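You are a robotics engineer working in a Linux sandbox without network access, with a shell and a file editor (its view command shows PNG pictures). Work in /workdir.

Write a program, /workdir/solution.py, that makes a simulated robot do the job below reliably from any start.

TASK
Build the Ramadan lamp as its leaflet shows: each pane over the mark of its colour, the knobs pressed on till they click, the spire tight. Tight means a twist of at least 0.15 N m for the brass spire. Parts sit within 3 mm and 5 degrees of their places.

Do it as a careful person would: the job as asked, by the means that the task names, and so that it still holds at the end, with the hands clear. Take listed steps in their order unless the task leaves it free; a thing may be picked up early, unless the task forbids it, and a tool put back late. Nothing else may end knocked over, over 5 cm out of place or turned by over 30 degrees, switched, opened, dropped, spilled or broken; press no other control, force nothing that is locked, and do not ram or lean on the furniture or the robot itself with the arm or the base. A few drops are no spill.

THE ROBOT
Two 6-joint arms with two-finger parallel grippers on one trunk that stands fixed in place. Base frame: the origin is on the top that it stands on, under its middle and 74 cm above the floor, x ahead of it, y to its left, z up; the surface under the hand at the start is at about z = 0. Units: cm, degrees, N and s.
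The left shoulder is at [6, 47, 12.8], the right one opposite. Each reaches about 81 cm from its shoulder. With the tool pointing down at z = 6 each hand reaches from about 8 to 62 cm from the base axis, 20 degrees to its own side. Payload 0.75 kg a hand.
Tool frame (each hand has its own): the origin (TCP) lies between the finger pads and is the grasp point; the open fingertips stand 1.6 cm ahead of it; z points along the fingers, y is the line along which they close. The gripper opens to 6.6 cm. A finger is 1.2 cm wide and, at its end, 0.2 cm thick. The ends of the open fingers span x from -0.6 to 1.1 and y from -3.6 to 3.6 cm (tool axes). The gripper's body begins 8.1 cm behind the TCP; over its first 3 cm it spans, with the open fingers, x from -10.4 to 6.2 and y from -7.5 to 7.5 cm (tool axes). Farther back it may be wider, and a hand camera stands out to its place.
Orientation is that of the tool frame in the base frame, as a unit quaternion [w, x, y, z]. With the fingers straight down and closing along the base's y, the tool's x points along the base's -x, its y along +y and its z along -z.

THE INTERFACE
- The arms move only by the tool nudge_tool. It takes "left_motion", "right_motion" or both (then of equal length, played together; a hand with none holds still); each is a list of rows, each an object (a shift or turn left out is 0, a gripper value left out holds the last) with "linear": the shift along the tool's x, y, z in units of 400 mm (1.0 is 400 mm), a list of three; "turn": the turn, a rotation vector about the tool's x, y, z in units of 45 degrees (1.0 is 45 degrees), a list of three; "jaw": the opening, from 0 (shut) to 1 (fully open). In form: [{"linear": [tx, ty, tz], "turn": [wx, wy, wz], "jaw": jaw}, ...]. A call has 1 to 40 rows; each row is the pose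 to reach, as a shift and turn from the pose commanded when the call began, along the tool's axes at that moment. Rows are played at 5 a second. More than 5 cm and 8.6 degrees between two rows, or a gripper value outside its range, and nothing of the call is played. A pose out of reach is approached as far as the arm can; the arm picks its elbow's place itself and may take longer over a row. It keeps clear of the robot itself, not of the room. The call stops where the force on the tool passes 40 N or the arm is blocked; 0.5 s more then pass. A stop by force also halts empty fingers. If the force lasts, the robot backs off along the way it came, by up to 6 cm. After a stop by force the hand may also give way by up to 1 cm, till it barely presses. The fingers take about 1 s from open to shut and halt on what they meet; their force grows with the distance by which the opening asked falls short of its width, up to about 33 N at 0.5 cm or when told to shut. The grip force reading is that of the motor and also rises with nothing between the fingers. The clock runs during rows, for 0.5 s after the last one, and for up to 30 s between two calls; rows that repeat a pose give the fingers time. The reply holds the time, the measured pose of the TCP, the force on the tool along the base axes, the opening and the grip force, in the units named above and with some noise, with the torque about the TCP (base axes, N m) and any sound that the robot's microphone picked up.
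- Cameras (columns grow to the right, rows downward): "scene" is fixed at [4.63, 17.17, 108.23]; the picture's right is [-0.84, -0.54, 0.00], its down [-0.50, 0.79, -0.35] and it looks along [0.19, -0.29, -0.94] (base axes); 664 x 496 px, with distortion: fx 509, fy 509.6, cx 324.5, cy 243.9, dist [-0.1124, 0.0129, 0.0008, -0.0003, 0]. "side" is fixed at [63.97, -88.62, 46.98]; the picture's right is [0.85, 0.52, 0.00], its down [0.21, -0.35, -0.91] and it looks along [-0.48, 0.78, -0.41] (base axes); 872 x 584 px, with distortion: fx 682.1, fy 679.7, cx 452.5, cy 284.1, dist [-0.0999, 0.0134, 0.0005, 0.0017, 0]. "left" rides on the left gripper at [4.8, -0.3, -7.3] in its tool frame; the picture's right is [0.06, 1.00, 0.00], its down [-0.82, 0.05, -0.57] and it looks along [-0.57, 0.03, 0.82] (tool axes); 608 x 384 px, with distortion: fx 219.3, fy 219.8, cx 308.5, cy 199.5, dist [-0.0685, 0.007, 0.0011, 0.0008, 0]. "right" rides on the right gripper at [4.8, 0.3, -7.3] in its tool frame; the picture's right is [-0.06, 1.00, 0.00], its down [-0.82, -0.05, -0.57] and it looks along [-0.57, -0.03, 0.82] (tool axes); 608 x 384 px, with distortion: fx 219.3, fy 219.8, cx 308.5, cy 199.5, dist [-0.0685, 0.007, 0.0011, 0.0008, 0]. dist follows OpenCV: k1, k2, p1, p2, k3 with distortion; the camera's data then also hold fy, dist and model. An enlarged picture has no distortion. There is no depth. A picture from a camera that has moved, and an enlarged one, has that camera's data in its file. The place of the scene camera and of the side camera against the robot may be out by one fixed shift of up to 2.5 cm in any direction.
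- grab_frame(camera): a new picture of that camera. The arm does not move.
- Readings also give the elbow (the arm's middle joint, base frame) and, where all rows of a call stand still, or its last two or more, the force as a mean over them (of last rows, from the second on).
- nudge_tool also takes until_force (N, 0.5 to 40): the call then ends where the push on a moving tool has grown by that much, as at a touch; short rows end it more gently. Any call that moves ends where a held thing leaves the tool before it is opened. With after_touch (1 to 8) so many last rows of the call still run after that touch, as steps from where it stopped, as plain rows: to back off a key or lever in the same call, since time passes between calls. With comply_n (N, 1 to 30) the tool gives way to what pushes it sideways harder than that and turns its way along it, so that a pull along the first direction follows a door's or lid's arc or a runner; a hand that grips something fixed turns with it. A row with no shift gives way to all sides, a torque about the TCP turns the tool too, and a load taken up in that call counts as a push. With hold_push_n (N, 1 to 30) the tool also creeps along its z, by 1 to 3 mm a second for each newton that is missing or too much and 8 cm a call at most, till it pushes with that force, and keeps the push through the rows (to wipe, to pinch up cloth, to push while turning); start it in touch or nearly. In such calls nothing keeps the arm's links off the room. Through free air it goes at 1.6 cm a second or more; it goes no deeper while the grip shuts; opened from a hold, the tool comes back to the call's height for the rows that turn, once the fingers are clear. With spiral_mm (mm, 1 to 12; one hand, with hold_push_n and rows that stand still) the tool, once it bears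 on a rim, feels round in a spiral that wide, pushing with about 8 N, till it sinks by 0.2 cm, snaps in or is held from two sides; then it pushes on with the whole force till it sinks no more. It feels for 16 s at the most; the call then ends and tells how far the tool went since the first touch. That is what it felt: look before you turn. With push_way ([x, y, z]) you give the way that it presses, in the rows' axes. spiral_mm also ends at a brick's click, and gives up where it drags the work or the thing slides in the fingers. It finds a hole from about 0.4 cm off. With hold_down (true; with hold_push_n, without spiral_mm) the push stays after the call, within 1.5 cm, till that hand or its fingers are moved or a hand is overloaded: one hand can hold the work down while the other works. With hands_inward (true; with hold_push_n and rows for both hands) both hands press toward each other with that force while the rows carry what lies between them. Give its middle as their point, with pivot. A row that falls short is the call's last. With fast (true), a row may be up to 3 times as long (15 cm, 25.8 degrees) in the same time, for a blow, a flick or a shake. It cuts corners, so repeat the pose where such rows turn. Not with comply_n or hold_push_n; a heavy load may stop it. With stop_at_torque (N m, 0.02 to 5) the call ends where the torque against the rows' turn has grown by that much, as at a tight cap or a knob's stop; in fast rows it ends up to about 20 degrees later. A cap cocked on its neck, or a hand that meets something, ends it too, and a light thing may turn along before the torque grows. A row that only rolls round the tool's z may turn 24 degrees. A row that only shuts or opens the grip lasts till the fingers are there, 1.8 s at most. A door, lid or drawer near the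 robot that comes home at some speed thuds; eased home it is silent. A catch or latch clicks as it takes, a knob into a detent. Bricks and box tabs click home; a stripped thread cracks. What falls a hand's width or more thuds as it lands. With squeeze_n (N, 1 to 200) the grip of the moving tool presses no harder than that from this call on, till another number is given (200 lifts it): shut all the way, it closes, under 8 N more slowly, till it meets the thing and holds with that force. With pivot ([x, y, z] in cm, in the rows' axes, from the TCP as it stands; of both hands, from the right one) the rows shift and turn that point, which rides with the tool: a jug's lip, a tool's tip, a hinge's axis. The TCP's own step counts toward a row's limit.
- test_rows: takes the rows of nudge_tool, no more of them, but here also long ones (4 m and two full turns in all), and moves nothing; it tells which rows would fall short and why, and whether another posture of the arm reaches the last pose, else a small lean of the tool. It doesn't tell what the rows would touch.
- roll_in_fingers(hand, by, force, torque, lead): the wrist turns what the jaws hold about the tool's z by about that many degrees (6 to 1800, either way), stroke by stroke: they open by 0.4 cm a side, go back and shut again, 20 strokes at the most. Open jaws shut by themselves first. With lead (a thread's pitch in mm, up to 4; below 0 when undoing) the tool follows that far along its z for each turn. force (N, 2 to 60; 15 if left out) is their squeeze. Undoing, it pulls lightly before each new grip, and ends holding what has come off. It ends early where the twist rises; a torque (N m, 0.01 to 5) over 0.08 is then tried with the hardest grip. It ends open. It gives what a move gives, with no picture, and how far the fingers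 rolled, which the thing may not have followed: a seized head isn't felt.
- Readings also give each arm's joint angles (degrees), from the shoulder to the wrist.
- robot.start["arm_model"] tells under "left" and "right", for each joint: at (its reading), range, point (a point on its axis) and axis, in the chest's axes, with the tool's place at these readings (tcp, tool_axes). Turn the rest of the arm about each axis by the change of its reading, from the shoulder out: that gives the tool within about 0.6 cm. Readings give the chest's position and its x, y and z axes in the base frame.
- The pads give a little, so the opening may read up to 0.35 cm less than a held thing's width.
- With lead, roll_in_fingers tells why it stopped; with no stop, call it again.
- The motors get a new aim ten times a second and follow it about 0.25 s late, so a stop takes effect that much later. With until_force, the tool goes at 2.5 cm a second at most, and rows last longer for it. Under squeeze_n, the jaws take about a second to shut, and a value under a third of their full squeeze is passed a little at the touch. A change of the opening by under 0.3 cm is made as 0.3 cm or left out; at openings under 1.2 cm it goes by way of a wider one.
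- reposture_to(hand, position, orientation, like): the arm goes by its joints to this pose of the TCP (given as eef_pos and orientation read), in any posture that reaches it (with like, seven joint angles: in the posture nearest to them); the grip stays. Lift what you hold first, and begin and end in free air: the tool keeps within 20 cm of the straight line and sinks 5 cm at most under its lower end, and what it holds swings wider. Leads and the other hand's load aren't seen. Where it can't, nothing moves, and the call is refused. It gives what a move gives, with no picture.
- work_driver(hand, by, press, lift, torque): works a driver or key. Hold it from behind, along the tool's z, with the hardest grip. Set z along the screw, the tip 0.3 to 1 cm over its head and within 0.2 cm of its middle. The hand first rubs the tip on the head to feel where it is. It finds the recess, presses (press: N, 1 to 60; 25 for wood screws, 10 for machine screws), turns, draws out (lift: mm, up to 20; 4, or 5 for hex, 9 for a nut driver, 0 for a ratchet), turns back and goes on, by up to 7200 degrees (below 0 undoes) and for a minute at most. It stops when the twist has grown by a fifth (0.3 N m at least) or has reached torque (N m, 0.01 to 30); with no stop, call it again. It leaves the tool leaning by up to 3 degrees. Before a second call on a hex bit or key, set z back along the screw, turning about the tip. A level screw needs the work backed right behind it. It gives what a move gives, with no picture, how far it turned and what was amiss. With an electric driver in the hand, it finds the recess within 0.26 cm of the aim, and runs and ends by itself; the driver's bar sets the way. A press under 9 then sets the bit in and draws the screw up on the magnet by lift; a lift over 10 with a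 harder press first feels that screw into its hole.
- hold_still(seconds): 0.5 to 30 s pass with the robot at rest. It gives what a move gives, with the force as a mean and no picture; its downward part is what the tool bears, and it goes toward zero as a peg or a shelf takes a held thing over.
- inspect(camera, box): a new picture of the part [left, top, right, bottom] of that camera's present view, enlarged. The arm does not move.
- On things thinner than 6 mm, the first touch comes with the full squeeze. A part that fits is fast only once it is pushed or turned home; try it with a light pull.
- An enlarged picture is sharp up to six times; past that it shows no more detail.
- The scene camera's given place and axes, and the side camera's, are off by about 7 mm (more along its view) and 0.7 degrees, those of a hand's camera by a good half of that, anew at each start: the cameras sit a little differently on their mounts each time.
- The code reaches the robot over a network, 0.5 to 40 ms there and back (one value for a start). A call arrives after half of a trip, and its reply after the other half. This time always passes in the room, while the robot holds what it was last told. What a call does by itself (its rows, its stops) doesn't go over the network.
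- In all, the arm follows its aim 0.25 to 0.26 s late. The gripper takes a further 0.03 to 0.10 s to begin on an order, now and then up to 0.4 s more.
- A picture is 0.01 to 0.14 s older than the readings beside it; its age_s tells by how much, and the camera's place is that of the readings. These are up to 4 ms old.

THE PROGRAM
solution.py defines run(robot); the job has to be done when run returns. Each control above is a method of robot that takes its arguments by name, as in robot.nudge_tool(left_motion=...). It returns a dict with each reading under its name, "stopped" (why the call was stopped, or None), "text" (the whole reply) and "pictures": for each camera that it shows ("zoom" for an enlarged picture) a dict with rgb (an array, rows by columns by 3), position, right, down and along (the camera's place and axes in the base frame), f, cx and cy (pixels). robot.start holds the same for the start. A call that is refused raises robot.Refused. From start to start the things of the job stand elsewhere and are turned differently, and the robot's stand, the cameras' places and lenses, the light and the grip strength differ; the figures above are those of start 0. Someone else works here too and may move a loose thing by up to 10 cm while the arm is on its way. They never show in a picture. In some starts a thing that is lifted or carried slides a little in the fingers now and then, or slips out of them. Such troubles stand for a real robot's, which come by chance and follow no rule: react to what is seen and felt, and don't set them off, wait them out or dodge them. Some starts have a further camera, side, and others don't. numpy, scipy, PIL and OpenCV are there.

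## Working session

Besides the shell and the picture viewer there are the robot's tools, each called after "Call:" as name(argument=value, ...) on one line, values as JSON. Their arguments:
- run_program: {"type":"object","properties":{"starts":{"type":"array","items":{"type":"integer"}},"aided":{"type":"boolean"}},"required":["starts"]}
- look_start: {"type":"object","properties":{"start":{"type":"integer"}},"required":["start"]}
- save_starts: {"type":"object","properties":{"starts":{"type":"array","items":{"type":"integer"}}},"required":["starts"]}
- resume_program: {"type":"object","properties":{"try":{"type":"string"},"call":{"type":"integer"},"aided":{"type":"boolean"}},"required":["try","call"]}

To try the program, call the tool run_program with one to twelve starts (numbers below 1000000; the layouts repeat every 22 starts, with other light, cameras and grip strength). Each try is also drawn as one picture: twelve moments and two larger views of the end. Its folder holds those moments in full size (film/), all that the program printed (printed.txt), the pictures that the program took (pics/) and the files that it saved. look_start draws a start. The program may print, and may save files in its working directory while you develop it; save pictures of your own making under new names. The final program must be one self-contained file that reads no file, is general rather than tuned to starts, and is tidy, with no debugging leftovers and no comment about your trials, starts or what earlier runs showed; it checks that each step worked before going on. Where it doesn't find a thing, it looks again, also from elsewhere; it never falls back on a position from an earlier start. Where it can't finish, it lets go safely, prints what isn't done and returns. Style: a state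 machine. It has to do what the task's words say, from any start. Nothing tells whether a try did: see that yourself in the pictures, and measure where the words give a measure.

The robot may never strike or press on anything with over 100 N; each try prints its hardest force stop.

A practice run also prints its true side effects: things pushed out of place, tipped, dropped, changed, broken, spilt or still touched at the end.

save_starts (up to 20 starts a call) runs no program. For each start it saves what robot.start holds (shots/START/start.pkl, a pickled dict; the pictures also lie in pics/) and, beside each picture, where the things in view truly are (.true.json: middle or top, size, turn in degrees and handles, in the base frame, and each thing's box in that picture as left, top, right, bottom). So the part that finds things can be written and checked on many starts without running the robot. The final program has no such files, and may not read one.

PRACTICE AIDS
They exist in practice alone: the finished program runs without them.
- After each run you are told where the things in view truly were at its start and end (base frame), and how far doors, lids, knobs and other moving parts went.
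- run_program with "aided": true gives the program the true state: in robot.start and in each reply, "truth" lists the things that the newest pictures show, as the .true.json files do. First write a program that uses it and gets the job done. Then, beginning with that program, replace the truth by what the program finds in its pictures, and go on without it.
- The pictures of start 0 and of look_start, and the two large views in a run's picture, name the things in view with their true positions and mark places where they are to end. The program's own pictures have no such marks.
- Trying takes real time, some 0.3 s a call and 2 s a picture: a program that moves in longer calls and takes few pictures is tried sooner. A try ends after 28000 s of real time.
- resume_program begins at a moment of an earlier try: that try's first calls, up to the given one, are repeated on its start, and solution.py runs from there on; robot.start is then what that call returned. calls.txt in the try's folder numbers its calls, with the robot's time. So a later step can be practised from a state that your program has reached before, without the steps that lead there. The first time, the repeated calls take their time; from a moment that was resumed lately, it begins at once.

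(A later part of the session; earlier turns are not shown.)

```bash
cd /workdir; cat src/j_machine.py; cat src/d_vision.py
```

```text
from i_skills import *

# ------------------------------------------------------------------------------- the state machine

PATIENCE = 16  # setbacks in a row before the job is given up


class Builder:
    """Each state is a method that does one step and gives the next state."""

    def __init__(self, robot):
        self.bench = Bench(robot)
        self.marks = None  # how red each side's mark is
        self.pulls = 3  # how often the frame may yet be pulled
        self.haul = None  # the arm, the grip and the frame's poses for the next pull
        self.task = None  # the part to fetch, its seats and a mask of the ground to keep off
        self.move = None
        self.trouble = None
        self.last_seen = None  # the place of the thing that was lost last

    def run(self, state, refusal):
        while state and self.bench.setbacks <= PATIENCE:
            note("state", state.__name__, machine=self)
            try:
                state = state()
            except (Setback, refusal) as trouble:
                note("SETBACK", trouble)
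                self.trouble, state = trouble, self.recover
                self.bench.setbacks += 1
        self.finish()

    def take_bearings(self):
        bench = self.bench
        views = bench.sweep()
        pose, close = calibrate(bench, spot_frame(views))
        for view in views + close:
            view.place()
        self.marks = read_marks(views + close, pose)
        reddest = np.sort(self.marks)
        if reddest[3] - reddest[2] < 0.3:
            raise Setback("the marks cannot be read")
        bench.things = [Thing(frame, pose)]
        take_stock(bench, views)
        bench.steps = seats_of_lamp([red_pane if mark >= reddest[3] else green_pane for mark in self.marks])
        bench.setbacks = 0
        note("stock", self.marks, [(kind.name, bench.lacks(kind)) for kind in KINDS if bench.lacks(kind)])
        return self.choose

    def choose(self):
        """Decides what comes next."""
        bench = self.bench
        if any(arm.held for arm in bench.arms):
            return self.reconsider
        pull = self.pulls and all(thing.kind is not collar for thing in bench.lamp) and plan_pull(bench)
        if pull:
            *self.haul, in_the_way = pull
            in_the_way = [thing for thing in in_the_way if thing.setbacks < 2]
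            if not in_the_way:
                return self.pull
            self.task = in_the_way[0], [], np.any([footprint(FRAME, pose, 3) for pose in self.haul[2][::2]], 0)
            return self.fetch
        self.pulls = 0
        seats = next(filter(None, ([seat for seat in step if not seat.done] for step in bench.steps)), None)
        if not seats:
            return None
        if any(seat.thing for seat in seats):
            return self.check
        loose = [thing for thing in bench.loose if any(seat.kind is thing.kind for seat in seats)]
        if not loose:
            return self.search
        thing = min(loose, key=lambda thing: thing.setbacks)
        self.task = thing, [seat for seat in seats if seat.kind is thing.kind], False
        return self.fetch

    def pull(self):
        self.pulls -= 1
        self.task = None
        pull_frame(self.bench, *self.haul)
        return self.find_lamp

    def find_lamp(self):
        """Measures the frame anew, first where it should be, then round that place."""
        bench, lamp = self.bench, self.bench.the(frame)
        arm = min(bench.arms, key=lambda arm: (arm.held is not None, norm(arm.tool[:3, 3] - lamp.middle)))
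        bench.take_over(arm)
        bench.face(arm, lamp, [28, 34], [15, 30])
        views, hidden = [photograph(arm, lamp.middle, 13)], [thing.body for thing in bench.lamp[1:]]
        sightings = [Sighting(views[0], *lamp.body, hidden)]
        search_edges(sightings, lamp.pose, ARM_DOUBT * 2, [2, 2, 0, 0, 0, 15], 3)
        pose = sightings[0].pose
        note("lamp", six_of(pose), round(agreeing(sightings), 2), sightings=sightings)
        if agreeing(sightings) < 0.6:
            bench.haze[footprint(*lamp.body, 10)] = max(thing.middle[2] + thing.kind.shape.radius for thing in bench.things)
            views += bench.sweep(places_round(lamp.middle, 10))
            poses = spot_frame(views) @ SIXFOLD
            turned = abs(wrap(heading(poses[:, :3, 0]) - heading(lamp.pose[:3, 0])))
            pose = poses[np.argmax([read_marks(views, pose) @ self.marks for pose in poses] - turned / 200)]
            bench.haze[:] = 0
        bench.move_lamp(pose)
        return self.choose

    def search(self):
        """Looks for what is missing: round the place where it was last, all over the table, and then on its seat."""
        bench, near = self.bench, self.last_seen is not None
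        views = bench.sweep(places_round(self.last_seen, 9) if near else WHOLE_TABLE)
        if not near:
            bench.things = [thing for thing in bench.things if thing in bench.lamp or thing.kind in FITTINGS]
        take_stock(bench, views)
        self.last_seen = None
        missing = [kind.name for kind in KINDS if kind not in FITTINGS and bench.lacks(kind)]
        note("searched", near, missing)
        if missing and near:
            return self.search
        bench.haze[:] = 0
        seat = self.move and self.move.seat
        if seat and not seat.thing and seat.kind.name in missing:
            seat.thing = self.move.thing = Thing(seat.kind, bench.pose_of(seat))
            bench.things.append(seat.thing)
        elif missing:
            raise Setback(f"the {missing[0]} is not to be found")
        return self.choose

    def fetch(self):
        examine(self.bench, self.task[0])
        try:
            self.move = plan(self.bench, *self.task)
        except HemmedIn:
            return self.make_room
        note("move", self.move.arm.side, round(180 - lean(self.move.thing.pose @ self.move.twin @ self.move.grip.pose)), round(180 - lean((self.bench.pose_of(self.move.seat) if self.move.seat else np.eye(4)) @ self.move.goal @ self.move.grip.pose)), "seat" if self.move.seat else self.move.goal[:3, 3])
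        grasp(self.bench, self.move)
        lift(self.bench, self.move.arm)
        return self.deliver

    def make_room(self):
        self.bench.setbacks += 1
        self.task[0].setbacks += 1
        push_out(self.bench, self.task[0])
        return self.choose

    def reconsider(self):
        """Finds a new goal for a part that is in the fingers after a setback; now and then that is the table."""
        thing, seats, avoid = self.task
        self.move = plan(self.bench, thing, seats if thing.setbacks % 3 else [], avoid, self.move)
        note("move on", self.move.seat is not None)
        return self.deliver

    def deliver(self):
        move = self.move
        if not move.seat:
            put_down(self.bench, move)
            return self.choose
        move.arm.clicked = False
        insert(self.bench, move)
        return self.fasten

    def regrip(self):
        """Takes hold of a part that is on its seat: to tighten it, or to take it off and try again."""
        bench, seat = self.bench, self.move.seat
        self.move = plan_on_seat(bench, seat, seat.kind.grips)
        grasp(bench, self.move)
        if seat.kind is spire and sits(bench, seat, 0.6):
            return self.fasten
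        if not draw_off(self.move.arm, seat.entry):
            raise Setback(f"the {seat.kind.name} sticks")
        seat.thing = None
        lift(bench, self.move.arm)
        return self.deliver

    def fasten(self):
        """Presses a knob home or screws the spire tight, and lets the part go."""
        bench, move = self.bench, self.move
        arm, seat = move.arm, move.seat
        seat.thing = move.thing
        if seat.kind is knob:
            press(arm, arm.grip[:3, 3], 27)
        seat.fast = seat.kind is not spire or screw(bench, move)
        let_go(arm, move.grip.opening)
        seat.thing.pose = bench.pose_of(seat)
        bench.back_out(arm)
        return self.check

    def press_home(self):
        """Presses a knob again that is on its pin but has not clicked."""
        self.move = plan_on_seat(self.bench, self.move.seat, KNOB_PRESSES)
        press_on_tip(self.bench, self.move)
        return self.check

    def check(self):
        """A knob is home when it has clicked; the other parts are measured on their seats."""
        bench, arm, seat = self.bench, self.move.arm, self.move.seat
        self.task = seat.thing, [seat], False
        if seat.kind is knob and arm.clicked:
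            return self.tick_off
        if not look_at_seat(bench, arm, seat):
            thing, seat.thing = seat.thing, None
            raise Lost(thing)
        if seat.kind is not knob and seat.fast and sits(bench, seat, 0.12 if seat.kind is spire else 0.25):
            return self.tick_off
        self.trouble = f"the {seat.kind.name} is not home"
        note("SETBACK", self.trouble)
        bench.setbacks += 1
        return self.press_home if seat.kind is knob and sits(bench, seat, 0.6) else self.regrip

    def tick_off(self):
        bench, seat = self.bench, self.move.seat
        seat.thing.pose, seat.done, bench.setbacks = bench.pose_of(seat), True, 0
        for arm in bench.arms:
            arm.sore, arm.clicked = [], False
        return self.choose

    def recover(self):
        """Finds out where a setback has left things."""
        bench, lost = self.bench, getattr(self.trouble, "thing", None)
        if not bench.steps:
            return self.take_bearings
        for arm in bench.arms:
            arm.sore.append(arm.q)
            if arm.held and arm.clicked:
                self.move.seat.thing = arm.held
            arm.ease()
            if arm.held in bench.lamp:
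                let_go(arm, self.move.grip.opening)
                self.move.thing.pose = bench.pose_of(self.move.seat)
            elif arm.held and (isinstance(self.trouble, Dropped) or arm.width < 0.08):
                lost, arm.held = arm.held, None
                lost.pose = arm.tool @ arm.grip
        if self.task:
            self.task[0].setbacks += 1
        if lost in bench.lamp:
            self.pulls = 2
            return self.find_lamp
        if lost:
            bench.forget(lost)
            self.last_seen = lost.middle
            return self.search
        return self.choose

    def finish(self):
        """Puts down what is still held, takes the hands away and tells what is not done."""
        bench = self.bench
        for arm in sorted(bench.arms, key=lambda arm: arm.held is None):
            for attempt in range(4):
                try:
                    if arm.held:
                        put_down(bench, replace(self.move, goal=arm.held.rest) if attempt > 1 and arm.held.rest is not None
                                 else plan(bench, arm.held, begun=self.move))
                    bench.park(arm)
                    break
                except (Setback, arm.robot.Refused) as trouble:
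                    self.trouble = trouble
        left = [seat.kind.name for seat in bench.seats if not seat.done]
        if left or not bench.steps:
            print(f"Not done: {', '.join(left) or 'everything'} ({self.trouble}).")
        else:
            print("The lamp is built.")


def run(robot):
    builder = Builder(robot)
    builder.run(builder.take_bearings, robot.Refused)
from b_arm import *

# ------------------------------------------------------------------------------------------ vision


def ramp(value, low, high):
    return np.clip((value - low) / (high - low), 0, 1)


FINE = (0.12, 0.08, 0.06)  # how far edges are looked for, round by round, once a shape is nearly in place
NEAREST = 0.5
TABLE_HUE = np.array([-0.23, 0.11], np.float32)  # logarithms of red and of blue over green


def sample(image, pixels):
    flat = pixels.reshape(-1, pixels.shape[-2], 2).astype(np.float32)
    values = cv2.remap(image, flat, None, cv2.INTER_LINEAR, borderMode=cv2.BORDER_REPLICATE)
    return values.reshape(pixels.shape[:-1] + image.shape[2:])


def in_front(polygon):
    """The part of a polygon, given in a camera's axes, that lies before its lens."""
    kept = []
    for a, b in zip(polygon, np.roll(polygon, -1, 0)):
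        if a[2] >= NEAREST:
            kept.append(a)
        if (a[2] >= NEAREST) != (b[2] >= NEAREST):
            kept.append(a + (b - a) * (NEAREST - a[2]) / (b[2] - a[2]))
    return np.array(kept)


class View:
    """An undistorted picture of a hand camera."""

    def __init__(self, arm, picture):
        self.arm, self.rgb = arm, picture["rgb"]
        self.focal, self.centre = picture["f"], np.array([picture["cx"], picture["cy"]])
        self.size = np.array(self.rgb.shape[1::-1])
        self.q = joints_for(inv(arm.shoulder) @ camera_pose(picture) @ inv(arm.mount))
        self.width = arm.width
        self.place()

    def place(self):
        """Puts the camera, and the fingers in front of it, where the calibration has them."""
        tool = self.arm.links(self.q)[2]
        self.pose = tool @ self.arm.eye
        self.blockers = [(shape, tool @ pose) for shape, pose in fingers(self.width)]

    def pixels(self, points):
        local = carry(inv(self.pose), points)
        return local[..., :2] / np.maximum(local[..., 2:], 0.1) * self.focal + self.centre

    def inside(self, pixels, border=3):
        return np.all((pixels >= border) & (pixels < self.size - 1 - border), -1)

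    def scale(self, point):
        """Pixels to the cm at a point."""
        return self.focal / np.maximum(carry(inv(self.pose), point)[..., 2], 1)

    def hidden(self, points, bodies):
        local, hidden = carry(inv(self.pose), points), np.zeros(len(points), bool)
        for shape, pose in bodies:
            hidden[~hidden] = shape.hides(inv(self.pose) @ pose, local[~hidden])
        return hidden

    @lru_cache(12)
    def smooth(self, sigma=0.8):
        return cv2.GaussianBlur(self.rgb.astype(np.float32), (0, 0), sigma)

    @lru_cache(12)
    def tint(self, colour):
        """How much each pixel has a colour, from 0 to 1; the table serves as the standard."""
        logs = np.log(self.smooth() + 6)
        hue, light = logs[..., ::2] - logs[..., 1:2], logs[..., 1]
        table = norm(hue[::6, ::6] - TABLE_HUE) < 0.13
        table.flat[0] |= not table.any()
        warm, cold = np.moveaxis(hue - (np.median(hue[::6, ::6][table], 0) if table.mean() > 0.05 else TABLE_HUE), -1, 0)
        light = light - np.median(light[::6, ::6][table])
        if colour == "brass":
            return ramp(warm - cold, 0.64, 1.04) * ramp(warm, 0.98, 0.78) * ramp(warm, 0.08, 0.23)
        if colour == "red":
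            return ramp(warm, 0.5, 0.75) * ramp(warm + cold, -0.1, 0.15)
        if colour == "green":
            return ramp(warm, 0.15, 0) * ramp(warm + cold, -0.2, -0.45)
        if colour == "blue":
            return ramp(cold, 0.12, 0.35)
        if colour == "table":
            return ramp(np.hypot(warm, cold), 0.24, 0.14) * ramp(light, -1.0, -0.7)
        pale = ramp(warm, 0.08, 0.18) * ramp(warm, 0.6, 0.5) * ramp(cold, -0.75, -0.55)
        if colour == "white":
            return pale * ramp(light, -0.3, 0.35)
        wood = pale * ramp(cold, -0.12, -0.22) * ramp(light, 0.75, 0.55)
        return wood if colour == "wood" else np.maximum(wood, np.maximum(self.tint("red"), self.tint("green")))

    @lru_cache(4)
    def edge_distances(self):
        """For each of eight directions, how many pixels away the nearest edge with such a normal is."""
        gx, gy = (cv2.Sobel(self.smooth(1.2), -1, *order) for order in ((1, 0), (0, 1)))
        edges = cv2.Canny(gx.astype(np.int16), gy.astype(np.int16), 8, 18, L2gradient=True) > 0
        angle = np.degrees(np.arctan2(2 * np.sum(gx * gy, -1), np.sum(gx ** 2 - gy ** 2, -1))) / 2
        return np.array([cv2.distanceTransform((~edges | (abs(wrap(angle - 22.5 * k, 180)) > 17)).astype(np.uint8), cv2.DIST_L2, 3)
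                         for k in range(8)])

    def silhouette(self, bodies):
        mask = np.zeros(self.size[::-1], np.uint8)
        for shape, pose in bodies:
            triangles = carry(inv(self.pose) @ pose, shape.corners)[shape.triangles]
            triangles = triangles[(triangles[..., 2].max(1) > NEAREST) & (np.linalg.det(triangles) < 0)]
            whole = triangles[..., 2].min(1) >= NEAREST
            for group in [triangles[whole]] + [in_front(triangle)[None] for triangle in triangles[~whole]]:
                for outline in np.round(8 * (group[..., :2] / group[..., 2:] * self.focal + self.centre)).astype(np.int32):
                    cv2.fillConvexPoly(mask, outline, 1, shift=3)
        return mask

    def uncovered(self, bodies):
        """A mask of the pixels that show neither these bodies nor the fingers."""
        return 1 - cv2.dilate(self.silhouette(self.blockers + list(bodies)), np.ones((5, 5), np.uint8))

    def edges(self, shape, pose, others, spacing, outline_only=False):
        """Points on the visible edges (in the shape's axes) and the edges' normals in the picture."""
        ends = shape.corners[shape.edges]
        facing = np.einsum("eki,ei->ek", shape.beside, carry(inv(pose), self.pose[:3, 3]) - ends[:, 0]) > 0
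        chosen = facing[:, 0] != facing[:, 1]
        if not outline_only:
            chosen |= shape.creased & facing.all(1)
        ends, outward = ends[chosen], shape.beside[chosen].sum(1)
        tips = self.pixels(carry(pose, ends))
        astray = np.any((tips.max(1) < 0) | (tips.min(1) > self.size), 1)
        lengths = np.minimum(norm(tips[:, 1] - tips[:, 0]), 2000) * ~astray
        total = np.cumsum(lengths)
        marks = np.arange(spacing / 2, lengths.sum(), spacing)
        edge = np.searchsorted(total, marks)
        along = ends[edge, 1] - ends[edge, 0]
        points = ends[edge, 1] - along * ((total[edge] - marks) / lengths[edge])[:, None]
        world = carry(pose, points)
        pixels = self.pixels(world)
        normals = unit(self.pixels(carry(pose, points + 0.001 * along)) - pixels)[:, ::-1] * (1, -1)
        normals *= np.sign(np.sum(normals * (self.pixels(carry(pose, points + 0.01 * outward[edge])) - pixels), 1))[:, None]
        keep = self.inside(pixels)
        keep[keep] = ~self.hidden(world[keep], self.blockers + list(others) + [(shape, pose)])
        if outline_only:
            beyond = np.c_[(pixels + 2 * normals - self.centre) / self.focal, np.ones(len(pixels))] * 500
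            keep[keep] = ~shape.hides(inv(self.pose) @ pose, beyond[keep])
        return points[keep], normals[keep]

    def nearest_edges(self, pixels, normals, reach):
        """How far along each normal the likeliest change of colour lies, and whether there is one."""
        pitch = max(0.5, reach / 12)
        offsets, image = np.arange(-14, 15) * pitch, self.smooth(max(0.8, round(0.7 * pitch, 1)))
        line = pixels[:, None] + normals[:, None] * offsets[:, None]
        across = (normals[:, ::-1] * (1, -1))[:, None] * 1.5 * max(pitch, 1)
        profile = sum(sample(image, line + side * across) for side in (-1, 0, 1)) / 3
        slope = norm(profile[:, 2:] - profile[:, :-2]) / (2 * pitch)
        peaks = (slope[:, 1:-1] >= slope[:, 2:]) & (slope[:, 1:-1] > slope[:, :-2])
        merit = np.sqrt(slope[:, 1:-1]) * peaks * np.exp(-0.5 * (offsets[2:-2] / (0.6 * reach)) ** 2)
        best = merit.argmax(1)
        left, top, right = (slope[np.arange(len(best)), best + k] for k in range(3))
        finer = np.clip(0.5 * (left - right) / np.minimum(left - 2 * top + right, -1e-6), -0.5, 0.5)
        return offsets[best + 2] + pitch * finer, ramp(top * max(pitch, 1), 1.0, 5.0) * peaks.any(1)


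def match_outline(shape, colour, pose, views, spread, axes, others=(), blurs=(0.8, 0.4, 0.2, 0.1)):
    """Searches at random for the pose at which the outline best parts the colour from the rest.

    spread holds the doubts in shift and turn along the given axes. Gives the pose and the mean contrast.
    """
    chance, tints = np.random.default_rng(0), [view.tint(colour) for view in views]
    for blur in np.repeat(blurs, 2):
        steps = chance.normal(size=(300, 6)) * spread * blur / blurs[0] * np.linspace(0, 1, 300)[:, None]
        moves = axes @ motion(steps) @ inv(axes)
        score, count = np.zeros(len(steps)), 0
        for view, image in zip(views, tints):
            scale = view.scale(carry(pose, shape.middle))
            points, normals = view.edges(shape, pose, others, max(2.0, shape.radius * scale / 20), True)
            if len(points):
                reach = max(1.0, blur * scale)
                image = cv2.blur(image, (2 * int(reach) + 1,) * 2)
                pixels = view.pixels(carry(moves @ pose, points))
                contrast = sample(image, pixels - normals * reach) - sample(image, pixels + normals * reach)
                score += np.sum(contrast * view.inside(pixels, 0), 1)
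                count += len(points)
        pose, axes = moves[score.argmax()] @ pose, moves[score.argmax()] @ axes
    return pose, score.max() / (count + 5)


@dataclass
class Sighting:
    """A shape in a view. The doubts with the listed numbers move it, the first one first."""
    view: View
    shape: Shape
    pose: np.ndarray
    others: list
    doubts: tuple = (0,)
    agreeing: float = 0.0  # the share of its edges that the picture bears out
    points: int = 0


def match_together(sightings, doubts, reaches=(0.3, 0.2, 0.12, 0.08, 0.06)):
    """Draws the shapes' edges onto those in the pictures; each doubt is a pair of axes and a spread along them."""
    axes, spread = np.array([d[0] for d in doubts]), np.concatenate([d[1] for d in doubts])
    x = np.zeros(len(spread))
    for reach in reaches:
        moves = axes @ motion((x + np.vstack([0 * x, 1e-3 * np.eye(len(x))])).reshape(len(x) + 1, -1, 6)) @ inv(axes)
        found = [np.zeros((0, len(x) + 5))]
        for number, sighting in enumerate(sightings):
            view, trials = sighting.view, sighting.pose
            for doubt in sighting.doubts:
                trials = moves[:, doubt] @ trials
            scale = view.scale(carry(trials[0], sighting.shape.middle))
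            spacing = np.clip(sighting.shape.radius * scale / 30, 2, 8)
            points, normals = view.edges(sighting.shape, trials[0], sighting.others, spacing)
            if len(points):
                world = carry(trials, points)
                pixels, scale = view.pixels(world), view.scale(world[0])
                offsets, strength = view.nearest_edges(pixels[0], normals, max(2.0, reach * np.median(scale)))
                slopes = np.sum((pixels[1:] - pixels[0]) * normals, -1) / 1e-3
                columns = [*slopes / scale, offsets / scale, strength, np.maximum(0.015, 0.6 / scale), max(1, len(points) / 50), number]
                found.append(np.transpose(np.broadcast_arrays(*columns)))
        slopes, (offsets, strength, noise, crowding, owner) = np.vstack(found)[:, :len(x)], np.vstack(found)[:, len(x):].T
        step = np.zeros(len(x))
        for tolerance in (0.6, 0.3, 0.2, 0.15):
            misfit = (offsets - slopes @ step) / np.maximum(tolerance * reach, noise)
            weights = strength / (1 + misfit ** 2) ** 2 / noise ** 2 / crowding
            step = np.linalg.solve(slopes.T * weights @ slopes + np.diag(spread ** -2.0), slopes.T * weights @ offsets - x / spread ** 2)
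        x = x + step
    moves = axes @ motion(x.reshape(-1, 6)) @ inv(axes)
    for number, sighting in enumerate(sightings):
        for doubt in sighting.doubts:
            sighting.pose = moves[doubt] @ sighting.pose
        sighting.points = np.sum(owner == number)
        sighting.agreeing = np.sum((strength * (abs(offsets - slopes @ step) < 2 * noise))[owner == number]) / (sighting.points + 5)


def likely_moves(sightings, axes, limits, count):
    """Different motions, within limits along the axes, that bring the shapes' edges near like edges in the pictures."""
    chance, outlines = np.random.default_rng(0), []
    for sighting in sightings:
        view, shape = sighting.view, sighting.shape
        scale = view.scale(carry(sighting.pose, shape.middle))
        points, normals = view.edges(shape, sighting.pose, sighting.others, np.clip(shape.radius * scale / 15, 2, 16))
        some = chance.permutation(len(points))[:120]
        outlines.append((view, scale, carry(sighting.pose, points[some]), np.round(heading(normals[some]) / 22.5).astype(int) % 8))
    points = np.vstack([carry(inv(axes), outline[2]) for outline in outlines] + [UP])[None]
    levers = np.r_[1, 1, 1, np.radians(norm(np.cross(np.eye(3)[:, None], points)).max(1))]
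    steps = chance.uniform(-1, 1, (5000, 6)) * limits * np.linspace(0, 1, 5000)[:, None] ** 0.2
    grain = np.prod(2 * (limits * levers)[limits > 0]) ** (1 / np.sum(limits > 0)) / len(steps) ** (1 / np.sum(limits > 0))
    for reach in np.geomspace(max(1.3 * grain, 0.12), 0.06, 4):
        moves, score = axes @ motion(steps) @ inv(axes), np.zeros(len(steps))
        for view, scale, world, direction in outlines:
            column, row = np.moveaxis(np.clip(np.round(view.pixels(carry(moves, world))), 0, view.size - 1).astype(int), -1, 0)
            score += np.exp(-(view.edge_distances()[direction, row, column] / max(reach * scale, 1.3)) ** 2).sum(1)
        ranked, best = steps[np.argsort(-score)], []
        while len(ranked) and len(best) < 20:
            best.append(ranked[0])
            ranked = ranked[norm((ranked - ranked[0]) * levers) > max(1.5 * reach, 0.25)]
        nudges = chance.normal(size=(60, 1, 6)) * np.linspace(0, 0.8 * reach, 60)[:, None, None] * (limits > 0) / np.maximum(levers, 0.01)
        steps = (best + nudges).reshape(-1, 6)
    return axes @ motion(best[:count]) @ inv(axes)


def agreeing(sightings):
    return sum(s.agreeing * s.points for s in sightings) / max(1, sum(s.points for s in sightings))


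def search_edges(sightings, axes, spread, limits, count=8):
    """Gives the sightings of one shape the pose, within wide limits, at which most of its edges are borne out."""
    trials = []
    for move in [np.eye(4), *likely_moves(sightings, axes, np.array(limits, float), count)]:
        moved = [replace(sighting, pose=move @ sighting.pose, doubts=(0,)) for sighting in sightings]
        match_together(moved, [(move @ axes, spread)], FINE)
        corners = sightings[0].shape.corners
        trials.append((agreeing(moved) - 0.03 * norm(carry(moved[0].pose, corners) - carry(sightings[0].pose, corners)).mean(), moved))
    for sighting, best in zip(sightings, max(trials, key=lambda trial: trial[0])[1]):
        sighting.pose, sighting.agreeing, sighting.points = best.pose, best.agreeing, best.points


def overlap(shape, colour, poses, views, others=()):
    """For each pose, how well the shape's silhouette and the patch of its colour coincide, from 0 to 1."""
    common, either = np.zeros(len(poses)), np.full(len(poses), 1e-6)
    for view in views:
        masks = [view.silhouette([(shape, pose)]) for pose in poses]
        reach = 2 * int(0.4 * view.scale(carry(poses[0], shape.middle))) + 3
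        window = (cv2.dilate(np.max(masks, 0), np.ones((reach, reach), np.uint8)) & view.uncovered(others)) > 0
        tint, area = view.tint(colour)[window], view.scale(carry(poses[0], shape.middle)) ** 2
        common += [np.minimum(mask[window], tint).sum() / area for mask in masks]
        either += [np.maximum(mask[window], tint).sum() / area for mask in masks]
    return common / either


def photograph(arm, point=None, radius=0.0):
    """A picture by the arm's camera: all of its view, or enlarged round a point."""
    arm.rest()
    size = np.array(arm.lens["size"], float)
    middle, half = size / 2, size / 2
    if point is not None:
        local = carry(inv(arm.tool @ arm.eye), point)
        half = half * np.clip(arm.lens["f"] * radius / local[2] / half[1], 1 / 6, 1)
        middle = np.clip(local[:2] / local[2] * arm.lens["f"] + (arm.lens["cx"], arm.lens["cy"]), half, size - half)
    reply = arm.robot.inspect(camera=arm.side, box=[*(middle - half).tolist(), *(middle + half).tolist()])
    return View(arm, reply["pictures"]["zoom"])
```

```bash
cd /workdir; cat src/b_arm.py; cat src/c_shapes.py
```

```text
from c_shapes import *

# -------------------------------------------------------------------------------------------- arms

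ELBOW, FOREARM, HAND = (5.955, 0.0, 30.0), 30.0, 20.0
LOWEST = np.array([-170, -98, 32, -165, 14, -168])  # keeps off the stops and the singular postures
HIGHEST = np.array([170, 66, 172, 165, 121, 168])
PLAY = np.array([0.1, 0.55, 0.4, 0.1, 0.18, 0.1])  # how far friction lets each joint trail its aim
STIFFNESS = np.array([60, 250, 250, 70, 130, 10])  # N m to the radian
JAW = 6.6


def links(q):
    """Poses of the elbow, the wrist and the tool against the shoulder."""
    q = np.moveaxis(np.asarray(q, float), -1, 0)
    elbow = turn(Z, q[0]) @ turn(Y, q[1]) @ shift(*ELBOW) @ turn(Y, q[2])
    wrist = elbow @ shift(z=FOREARM) @ turn(Z, q[3]) @ turn(Y, q[4])
    return elbow, wrist, wrist @ turn(Z, q[5]) @ shift(z=HAND)


def joints_for(tool):
    """Joint angles for tool poses against the shoulder; NaN where they are out of reach."""
    wrist = tool[..., :3, 3] - HAND * tool[..., :3, 2]
    upper, offset = np.hypot(ELBOW[0], ELBOW[2]), np.arctan2(ELBOW[0], ELBOW[2])
    with np.errstate(invalid="ignore"):
        bend = np.arccos((norm(wrist) ** 2 - upper ** 2 - FOREARM ** 2) / (2 * upper * FOREARM))
    q1 = heading(wrist)
    q2 = np.degrees(np.arctan2(norm(wrist[..., :2]), wrist[..., 2]) - offset
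                    - np.arctan2(FOREARM * np.sin(bend), upper + FOREARM * np.cos(bend)))
    q3 = np.degrees(bend + offset)
    rest = turn(Y, -q2 - q3) @ turn(Z, -q1) @ tool
    q6 = np.degrees(np.arctan2(rest[..., 2, 1], -rest[..., 2, 0]))
    return np.stack([q1, q2, q3, heading(rest[..., :3, 2]), lean(rest), q6], -1)


def allowed(q):
    """Whether joint angles lie within their limits, with the wrist well out from the turret's axis."""
    outward = FOREARM * (np.sin(np.radians(q[..., 1] + 11)) + np.sin(np.radians(q[..., 1] + q[..., 2])))
    return np.all((q >= LOWEST) & (q <= HIGHEST), -1) & (outward > 7)


def weight_on_joints(q):
    """The pattern of gravity's torque on each joint."""
    elbow, wrist, tool = links(q)
    pull = np.cross(tool[..., :3, 2], -UP)
    fore = np.sin(np.radians(q[..., 1] + q[..., 2]))
    pitch = np.sum(pull * elbow[..., :3, 1], -1)
    return np.stack([0 * fore, np.sin(np.radians(q[..., 1] + 11)) + 0.6 * fore + 0.2 * pitch,
                     fore + 0.4 * pitch, np.sum(pull * elbow[..., :3, 2], -1),
                     np.sum(pull * wrist[..., :3, 1], -1),
                     np.sum(np.cross(tool[..., :3, 0], -UP) * tool[..., :3, 2], -1)], -1)


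def balanced(q):
    """Whether the arm leans so far back that its weight no longer takes up the shoulder's play."""
    return weight_on_joints(q)[..., 1] < 0.22


def camera_pose(picture):
    axes = np.transpose([picture["right"], picture["down"], picture["along"]])
    pose = shift(*picture["position"])
    pose[:3, :3] = Rotation.from_matrix(axes).as_matrix()
    return pose


class Dropped(Setback):
    """The held part has left the fingers."""


class Arm:
    """One arm: where it truly is, and how to get it to a pose in spite of sag and friction."""

    def __init__(self, robot, side):
        self.robot, self.side = robot, side
        model = robot.start["arm_model"][side]
        self.shoulder = shift(*np.add(model["point"][1], np.round(robot.start["chest position"], 1)))
        self.signs = np.ones(6)
        self.signs[[0, 3, 5]] = np.sign(model["axis"][0][2])
        self.errors = np.zeros((4, 6))  # of the shoulder, joint zeros, joint sag and camera mount
        self.clicked = self.stirred = False
        self.read(robot.start)
        self.aim, self.way, self.lead = self.q.copy(), np.zeros(6), 0.0
        self.lens = {key: robot.start["pictures"][side][key] for key in ("f", "cx", "cy")}
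        self.lens["size"] = robot.start["pictures"][side]["rgb"].shape[1::-1]
        self.mount = inv(self.as_read(self.q)) @ camera_pose(robot.start["pictures"][side])
        self.sore = []  # postures in which steps have failed lately
        self.held = None  # the part in the fingers
        self.grip = None  # its pose in the tool's axes

    def read(self, reply):
        """Takes in a reply; the rounded joint angles are refined by the tool's pose."""
        def value(name):
            return np.array(reply[f"{self.side}_{name}"], float)
        pose = shift(*value("eef_pos"))
        pose[:3, :3] = Rotation.from_quat(np.roll(value("orientation"), -1)).as_matrix()
        rough = np.delete(value("joint angles"), 2) * self.signs
        spread = np.repeat([0.008, 0.04], 3)
        self.q = rough + least_squares(
            lambda d: np.hstack([d / 0.03, six_of(inv(pose) @ self.as_read(rough + d)) / spread]), 6, 1)
        self.width, self.force, self.torque = float(value("gripper_width")), value("wrist_force"), value("wrist_torque")
        self.reply = reply
        for sound in re.findall("snap|click|pop", "".join(re.findall("heard:.*", reply.get("text", "")))):
            self.clicked = sound != "pop"

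    def as_read(self, q):
        return self.shoulder @ links(q)[2]

    def links(self, q, errors=None):
        """True poses of the elbow, the wrist and the tool at these joint readings."""
        base, zeros, sag, _ = np.moveaxis(self.errors if errors is None else errors, -2, 0)
        return [self.shoulder @ motion(base) @ link for link in links(q + zeros + sag * weight_on_joints(q))]

    @property
    def tool(self):
        return self.links(self.q)[2]

    @property
    def bodies(self):
        """The hand as (shape, pose)."""
        tool = self.tool
        return [(PALM, tool)] + [(shape, tool @ pose) for shape, pose in fingers(self.width)]

    @property
    def eye(self):
        """True pose of the camera in the tool's axes."""
        return self.mount @ motion(self.errors[3])

    def solve(self, tool):
        """Joint readings at which the tool truly has these poses."""
        base, zeros, sag, _ = self.errors
        q = joints_for(inv(self.shoulder @ motion(base)) @ tool) - zeros
        return q - sag * weight_on_joints(q - sag * weight_on_joints(q))

    def play(self, aims, opening=None):
        """Sends joint aims as rows of tool poses."""
        for first in range(0, len(aims), 40):
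            batch = np.array(aims[first:first + 40])
            steps = six_of(inv(self.as_read(self.aim)) @ self.as_read(batch))
            rows = [{"linear": (s[:3] / 40).tolist(), "turn": (s[3:] / 45).tolist()} for s in steps]
            if opening is not None:
                rows[0]["jaw"] = float(np.clip(opening / JAW, 0, 1))
            self.read(self.robot.nudge_tool(**{f"{self.side}_motion": rows}))
            self.aim, self.stirred = batch[-1], True
            if self.reply["stopped"] or "out of reach" in self.reply["text"]:
                self.aim, self.way = self.q.copy(), np.zeros(6)
                cause = self.reply["stopped"] or "out of reach"
                raise (Dropped if "left the tool" in cause else Setback)(f"the {self.side} arm was stopped: {cause}")

    def follow(self, route, stride=3.5):
        """Goes through joint readings; the aim leads each joint by its friction."""
        route = np.vstack([self.q, route])
        centre = self.aim - self.q - PLAY * self.way
        aims = [self.aim]
        for here, there in zip(route, route[1:]):
            self.way = np.where(abs(there - here) > 0.06, np.sign(there - here), self.way)
            aims += list(np.linspace(aims[-1], there + centre + PLAY * self.way, 21)[1:])
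        poses = self.as_read(np.array(aims))
        steps = six_of(inv(poses[:-1]) @ poses[1:])
        effort = np.cumsum([0, *np.maximum(norm(steps[:, :3]) / stride, norm(steps[:, 3:]) / 7) + 1e-9])
        count = int(effort[-1]) + 1
        marks = np.linspace(0, effort[-1], count + 1)[1:]
        if count > 2:
            marks = np.sort([*marks, 0.3 * marks[0], marks[-1] - 0.3 * marks[0]])
        self.play(np.transpose([np.interp(marks, effort, a) for a in np.transpose(aims)]))

    def step_to(self, tool, stride=2.0):
        """Goes straight to a true pose, once."""
        start = self.tool
        count = int(norm(tool[:3, 3] - start[:3, 3]) / 2) + 1
        route = self.solve(between(start, tool, np.linspace(0, 1, count + 1)[1:]))
        if not np.isfinite(route).all() or abs(route - self.q).max() > 90:
            raise Setback(f"the {self.side} arm cannot reach on a straight way")
        self.follow(route, stride)

    def miss(self, tool, point=(0, 0, 0)):
        """By how much a point of the tool is off the place that it has at that pose."""
        return carry(self.tool, point) - carry(tool, point)

    def settle(self, tool, within=0.1, point=(0, 0, 0), tries=6):
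        for _ in range(tries):
            if norm(self.miss(tool, point)) < within:
                break
            self.step_to(tool)

    def feed(self, tool, way=UP, point=PAD, step=0.15, push=0.4, steer=True, beyond=0.0):
        """Goes to a pose from the side way, in short steps, and up to beyond past it. With steer it keeps a point
        on its line, else it leaves that to a guide. It ends where it meets something and trails its aim by about
        push; gives the distance left."""
        self.lead = 0.0
        for _ in range(150):
            miss = self.miss(tool, point)
            left, aside = miss @ way, miss - (miss @ way) * way
            if left < 0.04 - beyond or self.lead > np.interp(self.force @ way, [0, 6, 6 + 22 * push], [push + 0.9, push, 0.1]):
                break
            ahead = min(step, left + beyond + 0.02) * (0.35 if steer and norm(aside) > 0.13 else 1)
            goal = shift(*0.4 * aside + (left - ahead) * way) @ tool if steer else shift(*-ahead * way) @ self.tool
            self.step_to(goal, 1.0)
            self.lead += self.miss(goal, point) @ way
        return left

    def adjust(self, change):
        """Changes the joints' aims as such, wherever the joints are."""
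        count = int(abs(change) @ (1, 1, 1, 0.6, 0.6, 0.5) / 4) + 1
        self.play(self.aim + np.outer(np.linspace(0, 1, count + 1)[1:], change))

    def ease(self, way=UP):
        """Takes back the push that feed has built up."""
        if self.lead > 0.1:
            self.adjust(np.nan_to_num(self.solve(shift(*self.lead * way) @ self.tool) - self.solve(self.tool)))
        self.lead = 0.0

    def softness(self, point):
        """How far the joints' aims have to change for each newton that a point of the tool is to exert along x, y and z."""
        places = carry(self.links(self.q + np.vstack([np.zeros(6), 0.01 * np.eye(6)]))[2], point)
        return np.degrees((places[1:] - places[0]).T / 100 / np.radians(0.01) / STIFFNESS)

    def bear_down(self, point, force):
        """Adds to the push that a point of the tool exerts straight down."""
        self.adjust(-force * self.softness(point)[Z])

    def sway(self, point, force):
        """Lets a push circle about its direction, with up to that force sideways, to free what binds."""
        sideways = turn(Z, 40 * np.arange(18))[:, :3, 0] * force * np.sin(np.linspace(0.3, np.pi, 18))[:, None]
        self.play(self.aim + sideways @ self.softness(point))

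    def slacken(self):
        """Takes back the lead that the aim has for friction, so that the arm stays where it is."""
        self.adjust(-PLAY * self.way)
        self.way = np.zeros(6)

    def set_jaw(self, opening):
        if abs(opening - self.width) > 0.1:
            self.play([self.aim] * 2, opening)

    def rest(self):
        """Lets the arm come to rest after a move."""
        if self.stirred:
            self.read(self.robot.hold_still(seconds=0.5))
            self.stirred = False
from a_geometry import *

# ------------------------------------------------------------------------------------------ shapes


class Shape:
    """A body made of flat faces."""

    def __init__(self, *lofts):
        """Each loft is a stack of rings of corners, bottom first and counterclockwise."""
        corners, faces = [], []
        for rings in lofts:
            rings = np.asarray(rings, float)
            index = len(corners) + np.arange(rings[..., 0].size).reshape(rings.shape[:2])
            ahead = np.roll(index, -1, 1)
            faces += list(np.stack([index[:-1], ahead[:-1], ahead[1:], index[1:]], -1).reshape(-1, 4))
            if not np.allclose(rings[0], rings[-1]):
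                faces += [index[0, ::-1], index[-1]]
            corners += list(rings.reshape(-1, 3))
        self.corners = np.array(corners)
        self.middle = (self.corners.min(0) + self.corners.max(0)) / 2
        self.radius = norm(self.corners - self.middle).max()
        self.normals = unit(np.array([np.cross(self.corners[f], self.corners[np.roll(f, -1)]).sum(0) for f in faces]))
        sides = {}
        for number, face in enumerate(faces):
            for pair in zip(face, np.roll(face, -1)):
                sides.setdefault(tuple(sorted(pair)), []).append(number)
        self.edges = np.array(list(sides))
        self.beside = self.normals[[(s[0], s[-1]) for s in sides.values()]]  # of the faces at each edge
        self.creased = np.sum(self.beside[:, 0] * self.beside[:, 1], -1) < 0.9
        self.triangles = np.array([(f[0], a, b) for f in faces for a, b in zip(f[1:], f[2:])])

    @lru_cache(None)
    def skin(self, spacing):
        """Points all over the surface."""
        def thin(points):
            return points[np.unique(np.round(points / spacing) @ (1, 1e3, 1e6), return_index=True)[1]]

        patches = [self.corners]
        for a, b, c in self.corners[self.triangles]:
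            u, v = grid(*[np.linspace(0, 1, int(2 * side / spacing) + 2) for side in (max(norm(b - a), norm(c - a)), norm(c - b))])
            patches.append(thin(a + np.outer(u, b - a) + np.outer(u * v, c - b)))
        return thin(np.vstack(patches))

    def hides(self, pose, points):
        """Which points lie behind the shape; pose and points are in a camera's axes."""
        middle, hidden = carry(pose, self.middle), np.zeros(len(points), bool)
        near = (norm(np.cross(unit(points), middle)) < self.radius) & (norm(points) > norm(middle) - self.radius)
        if near.any():
            triangles = carry(pose, self.corners)[self.triangles]
            triangles = triangles[np.linalg.det(triangles) < -1e-6]
            weights = inv(triangles.transpose(0, 2, 1)).astype(np.float32) @ points[near].T.astype(np.float32)
            hidden[near] = np.any((weights.min(1) >= 0) & (weights.sum(1) > 1 + 0.04 / norm(points[near])), 0)
        return hidden


def lathe(profile, sides=24, pose=np.eye(4)):
    angles = np.arange(sides) * 2 * np.pi / sides
    return carry(pose, [np.stack([r * np.cos(angles), r * np.sin(angles), np.full(sides, z)], 1) for r, z in profile])


def hexagon(profile):
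    """A six-sided loft from distances to the flats; a corner lies on the x axis."""
    return lathe([(flat / COS30, z) for flat, z in profile], 6)


def slabs(*levels):
    """A four-sided loft from (x0, x1, y0, y1, z)."""
    return np.array([[(x0, y0, z), (x1, y0, z), (x1, y1, z), (x0, y1, z)] for x0, x1, y0, y1, z in levels], float)


def box(x0, x1, y0, y1, z0, z1):
    return slabs((x0, x1, y0, y1, z0), (x0, x1, y0, y1, z1))


DECK, POST_TOP, PIN_TOP, PIN_CIRCLE, PANE_PLANE, WOOD_TOP = 3.6, 12.7, 14.6, 6.466, 5.6, 1.2


def frame_shape():
    lofts = [hexagon([(7.4, 0), (7.4, 0.6), (4.465, 2.2)]), hexagon([(6.7, 2.6), (6.7, DECK)]),
             lathe([(2, DECK), (2, 4.86), (1.55, 4.86), (1.55, DECK), (2, DECK)])]
    for corner in turn(Z, np.arange(0, 360, 60)):
        lofts.append(lathe([(0.25, POST_TOP), (0.25, PIN_TOP - 0.115), (0.135, PIN_TOP)], 12, corner @ shift(PIN_CIRCLE)))
        lofts.append(carry(corner @ turn(Z, 30), box(5.8, 6.05, -2.3, 2.3, DECK, 4.2)))
        for wall, rim in (((5.8, 6.1), (5.95, 6.1)), ((5.1, 5.4), (5.1, 5.25))):
            for side in (1, -1):
                rings = [[(inner, -2.3, z), (inner, -inner / 3 ** 0.5, z), (outer, -outer / 3 ** 0.5, z), (outer, -2.3, z)]
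                         for (inner, outer), z in ((wall, DECK), (wall, POST_TOP - 0.42), (rim, POST_TOP))]
                lofts.append(carry(corner @ turn(Z, 30 * side), np.multiply(rings, (1, side, 1))[:, ::side]))
    return Shape(*lofts)


def bored(profile, bore, chamfer, depth):
    """A turned part with a chamfered hole in its underside."""
    inside = [(bore, depth), (bore, chamfer - bore), (chamfer, 0)]
    return Shape(lathe(inside[2:] + profile + inside))


FRAME = frame_shape()
LAMP_BODY = Shape(hexagon([(7.4, 0), (7.4, 16.5)]))
CANDLE = Shape(lathe([(1.3, 0), (1.5, 0.2), (1.5, 6.8), (1.3, 7), (0.2, 7), (0.4, 7.55), (0.1, 8.6)]))
PANE = Shape(box(-2.7, 2.7, -0.15, 0.15, 0, 9))
COLLAR = Shape(hexagon([(4.4, 0), (6.9, 0), (6.9, 1), (4.4, 1), (4.4, 0)]))
KNOB = bored([(0.65, 0), (0.65, 1.42), (0.1, 2.4), (0.01, 2.4)], 0.28, 0.37, 1.0)
DOME = Shape(hexagon([(4.1, 0), (4.3, 0.7)]), hexagon([(4.8, 0.7), (4.5, 2.4), (3.5, 3.8), (1.1, 5.6)]),
             lathe([(1.1, 5.6), (1.1, 7.2)]), lathe([(0.3, 7.2), (0.3, 11.6), (0.2, 11.7)], 12))
BLUE_BEAD = bored([(1, 0), (1.5, 0.6), (1.5, 1.6), (1, 2.2), (0.45, 2.2)], 0.33, 0.45, 2.08)
WHITE_BEAD = bored([(0.73, 0), (1.1, 0.46), (1.1, 1.14), (0.73, 1.6), (0.45, 1.6)], 0.33, 0.45, 1.48)
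SPIRE = bored([(0.9, 0), (1.25, 0.24), (1.25, 1.24), (0.49, 1.83), (0.1, 4.02), (0.01, 4.02)], 0.3, 0.42, 1.0)
BOARD = Shape(box(-13, 13, -2.5, 2.5, 0, WOOD_TOP),
              *[lathe([(0.2, WOOD_TOP), (0.2, 2)], 8, shift(x)) for x in np.arange(-10.5, 11, 4.2)])
RACK = Shape(box(-3.6, 3.6, -12.1, 12.1, 0, WOOD_TOP),
             *[box(-3.4, 3.4, y - 0.25, y + 0.25, WOOD_TOP, 2.7) for y in np.add(*grid(np.arange(-10.5, 11, 4.2), (-0.8, 0.8)))])
LEAFLET = Shape(slabs((0, 17, -21.3, 21.3, 0), (0, 17, -21.3, 21.3, 0.6), (15, 17, -21.3, 21.3, 38)))

PAD = np.array([0.33, 0.0, 1.55])  # the middle of the fingertips in the tool's axes
FINGER = slabs((-1.9, 1.9, 0.8, 2.75, -7.4), (-2.7, 3.0, 0.65, 2.85, -5.0), (-2.15, 2.2, 0.45, 2.5, -3.3),
               (-0.15, 0.83, 0, 0.2, PAD[2]))
FINGERS = {1: Shape(FINGER), -1: Shape((FINGER * (1, -1, 1))[:, ::-1])}
PALM = Shape(box(-2, 2, -7.5, 7.5, -10, -7.4), box(-3, 3, -7.5, 7.5, -10, -9), box(-3.8, 3, -3, 3, -20, -9),
             box(-10.6, -3.8, -2.3, 2.3, -13.5, -8.6), box(2, 6.3, -0.8, 0.8, -9.4, -7.2))


def fingers(width):
    """The two fingers as (shape, pose in the tool's axes)."""
    return [(shape, shift(y=side * width / 2)) for side, shape in FINGERS.items()]
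```

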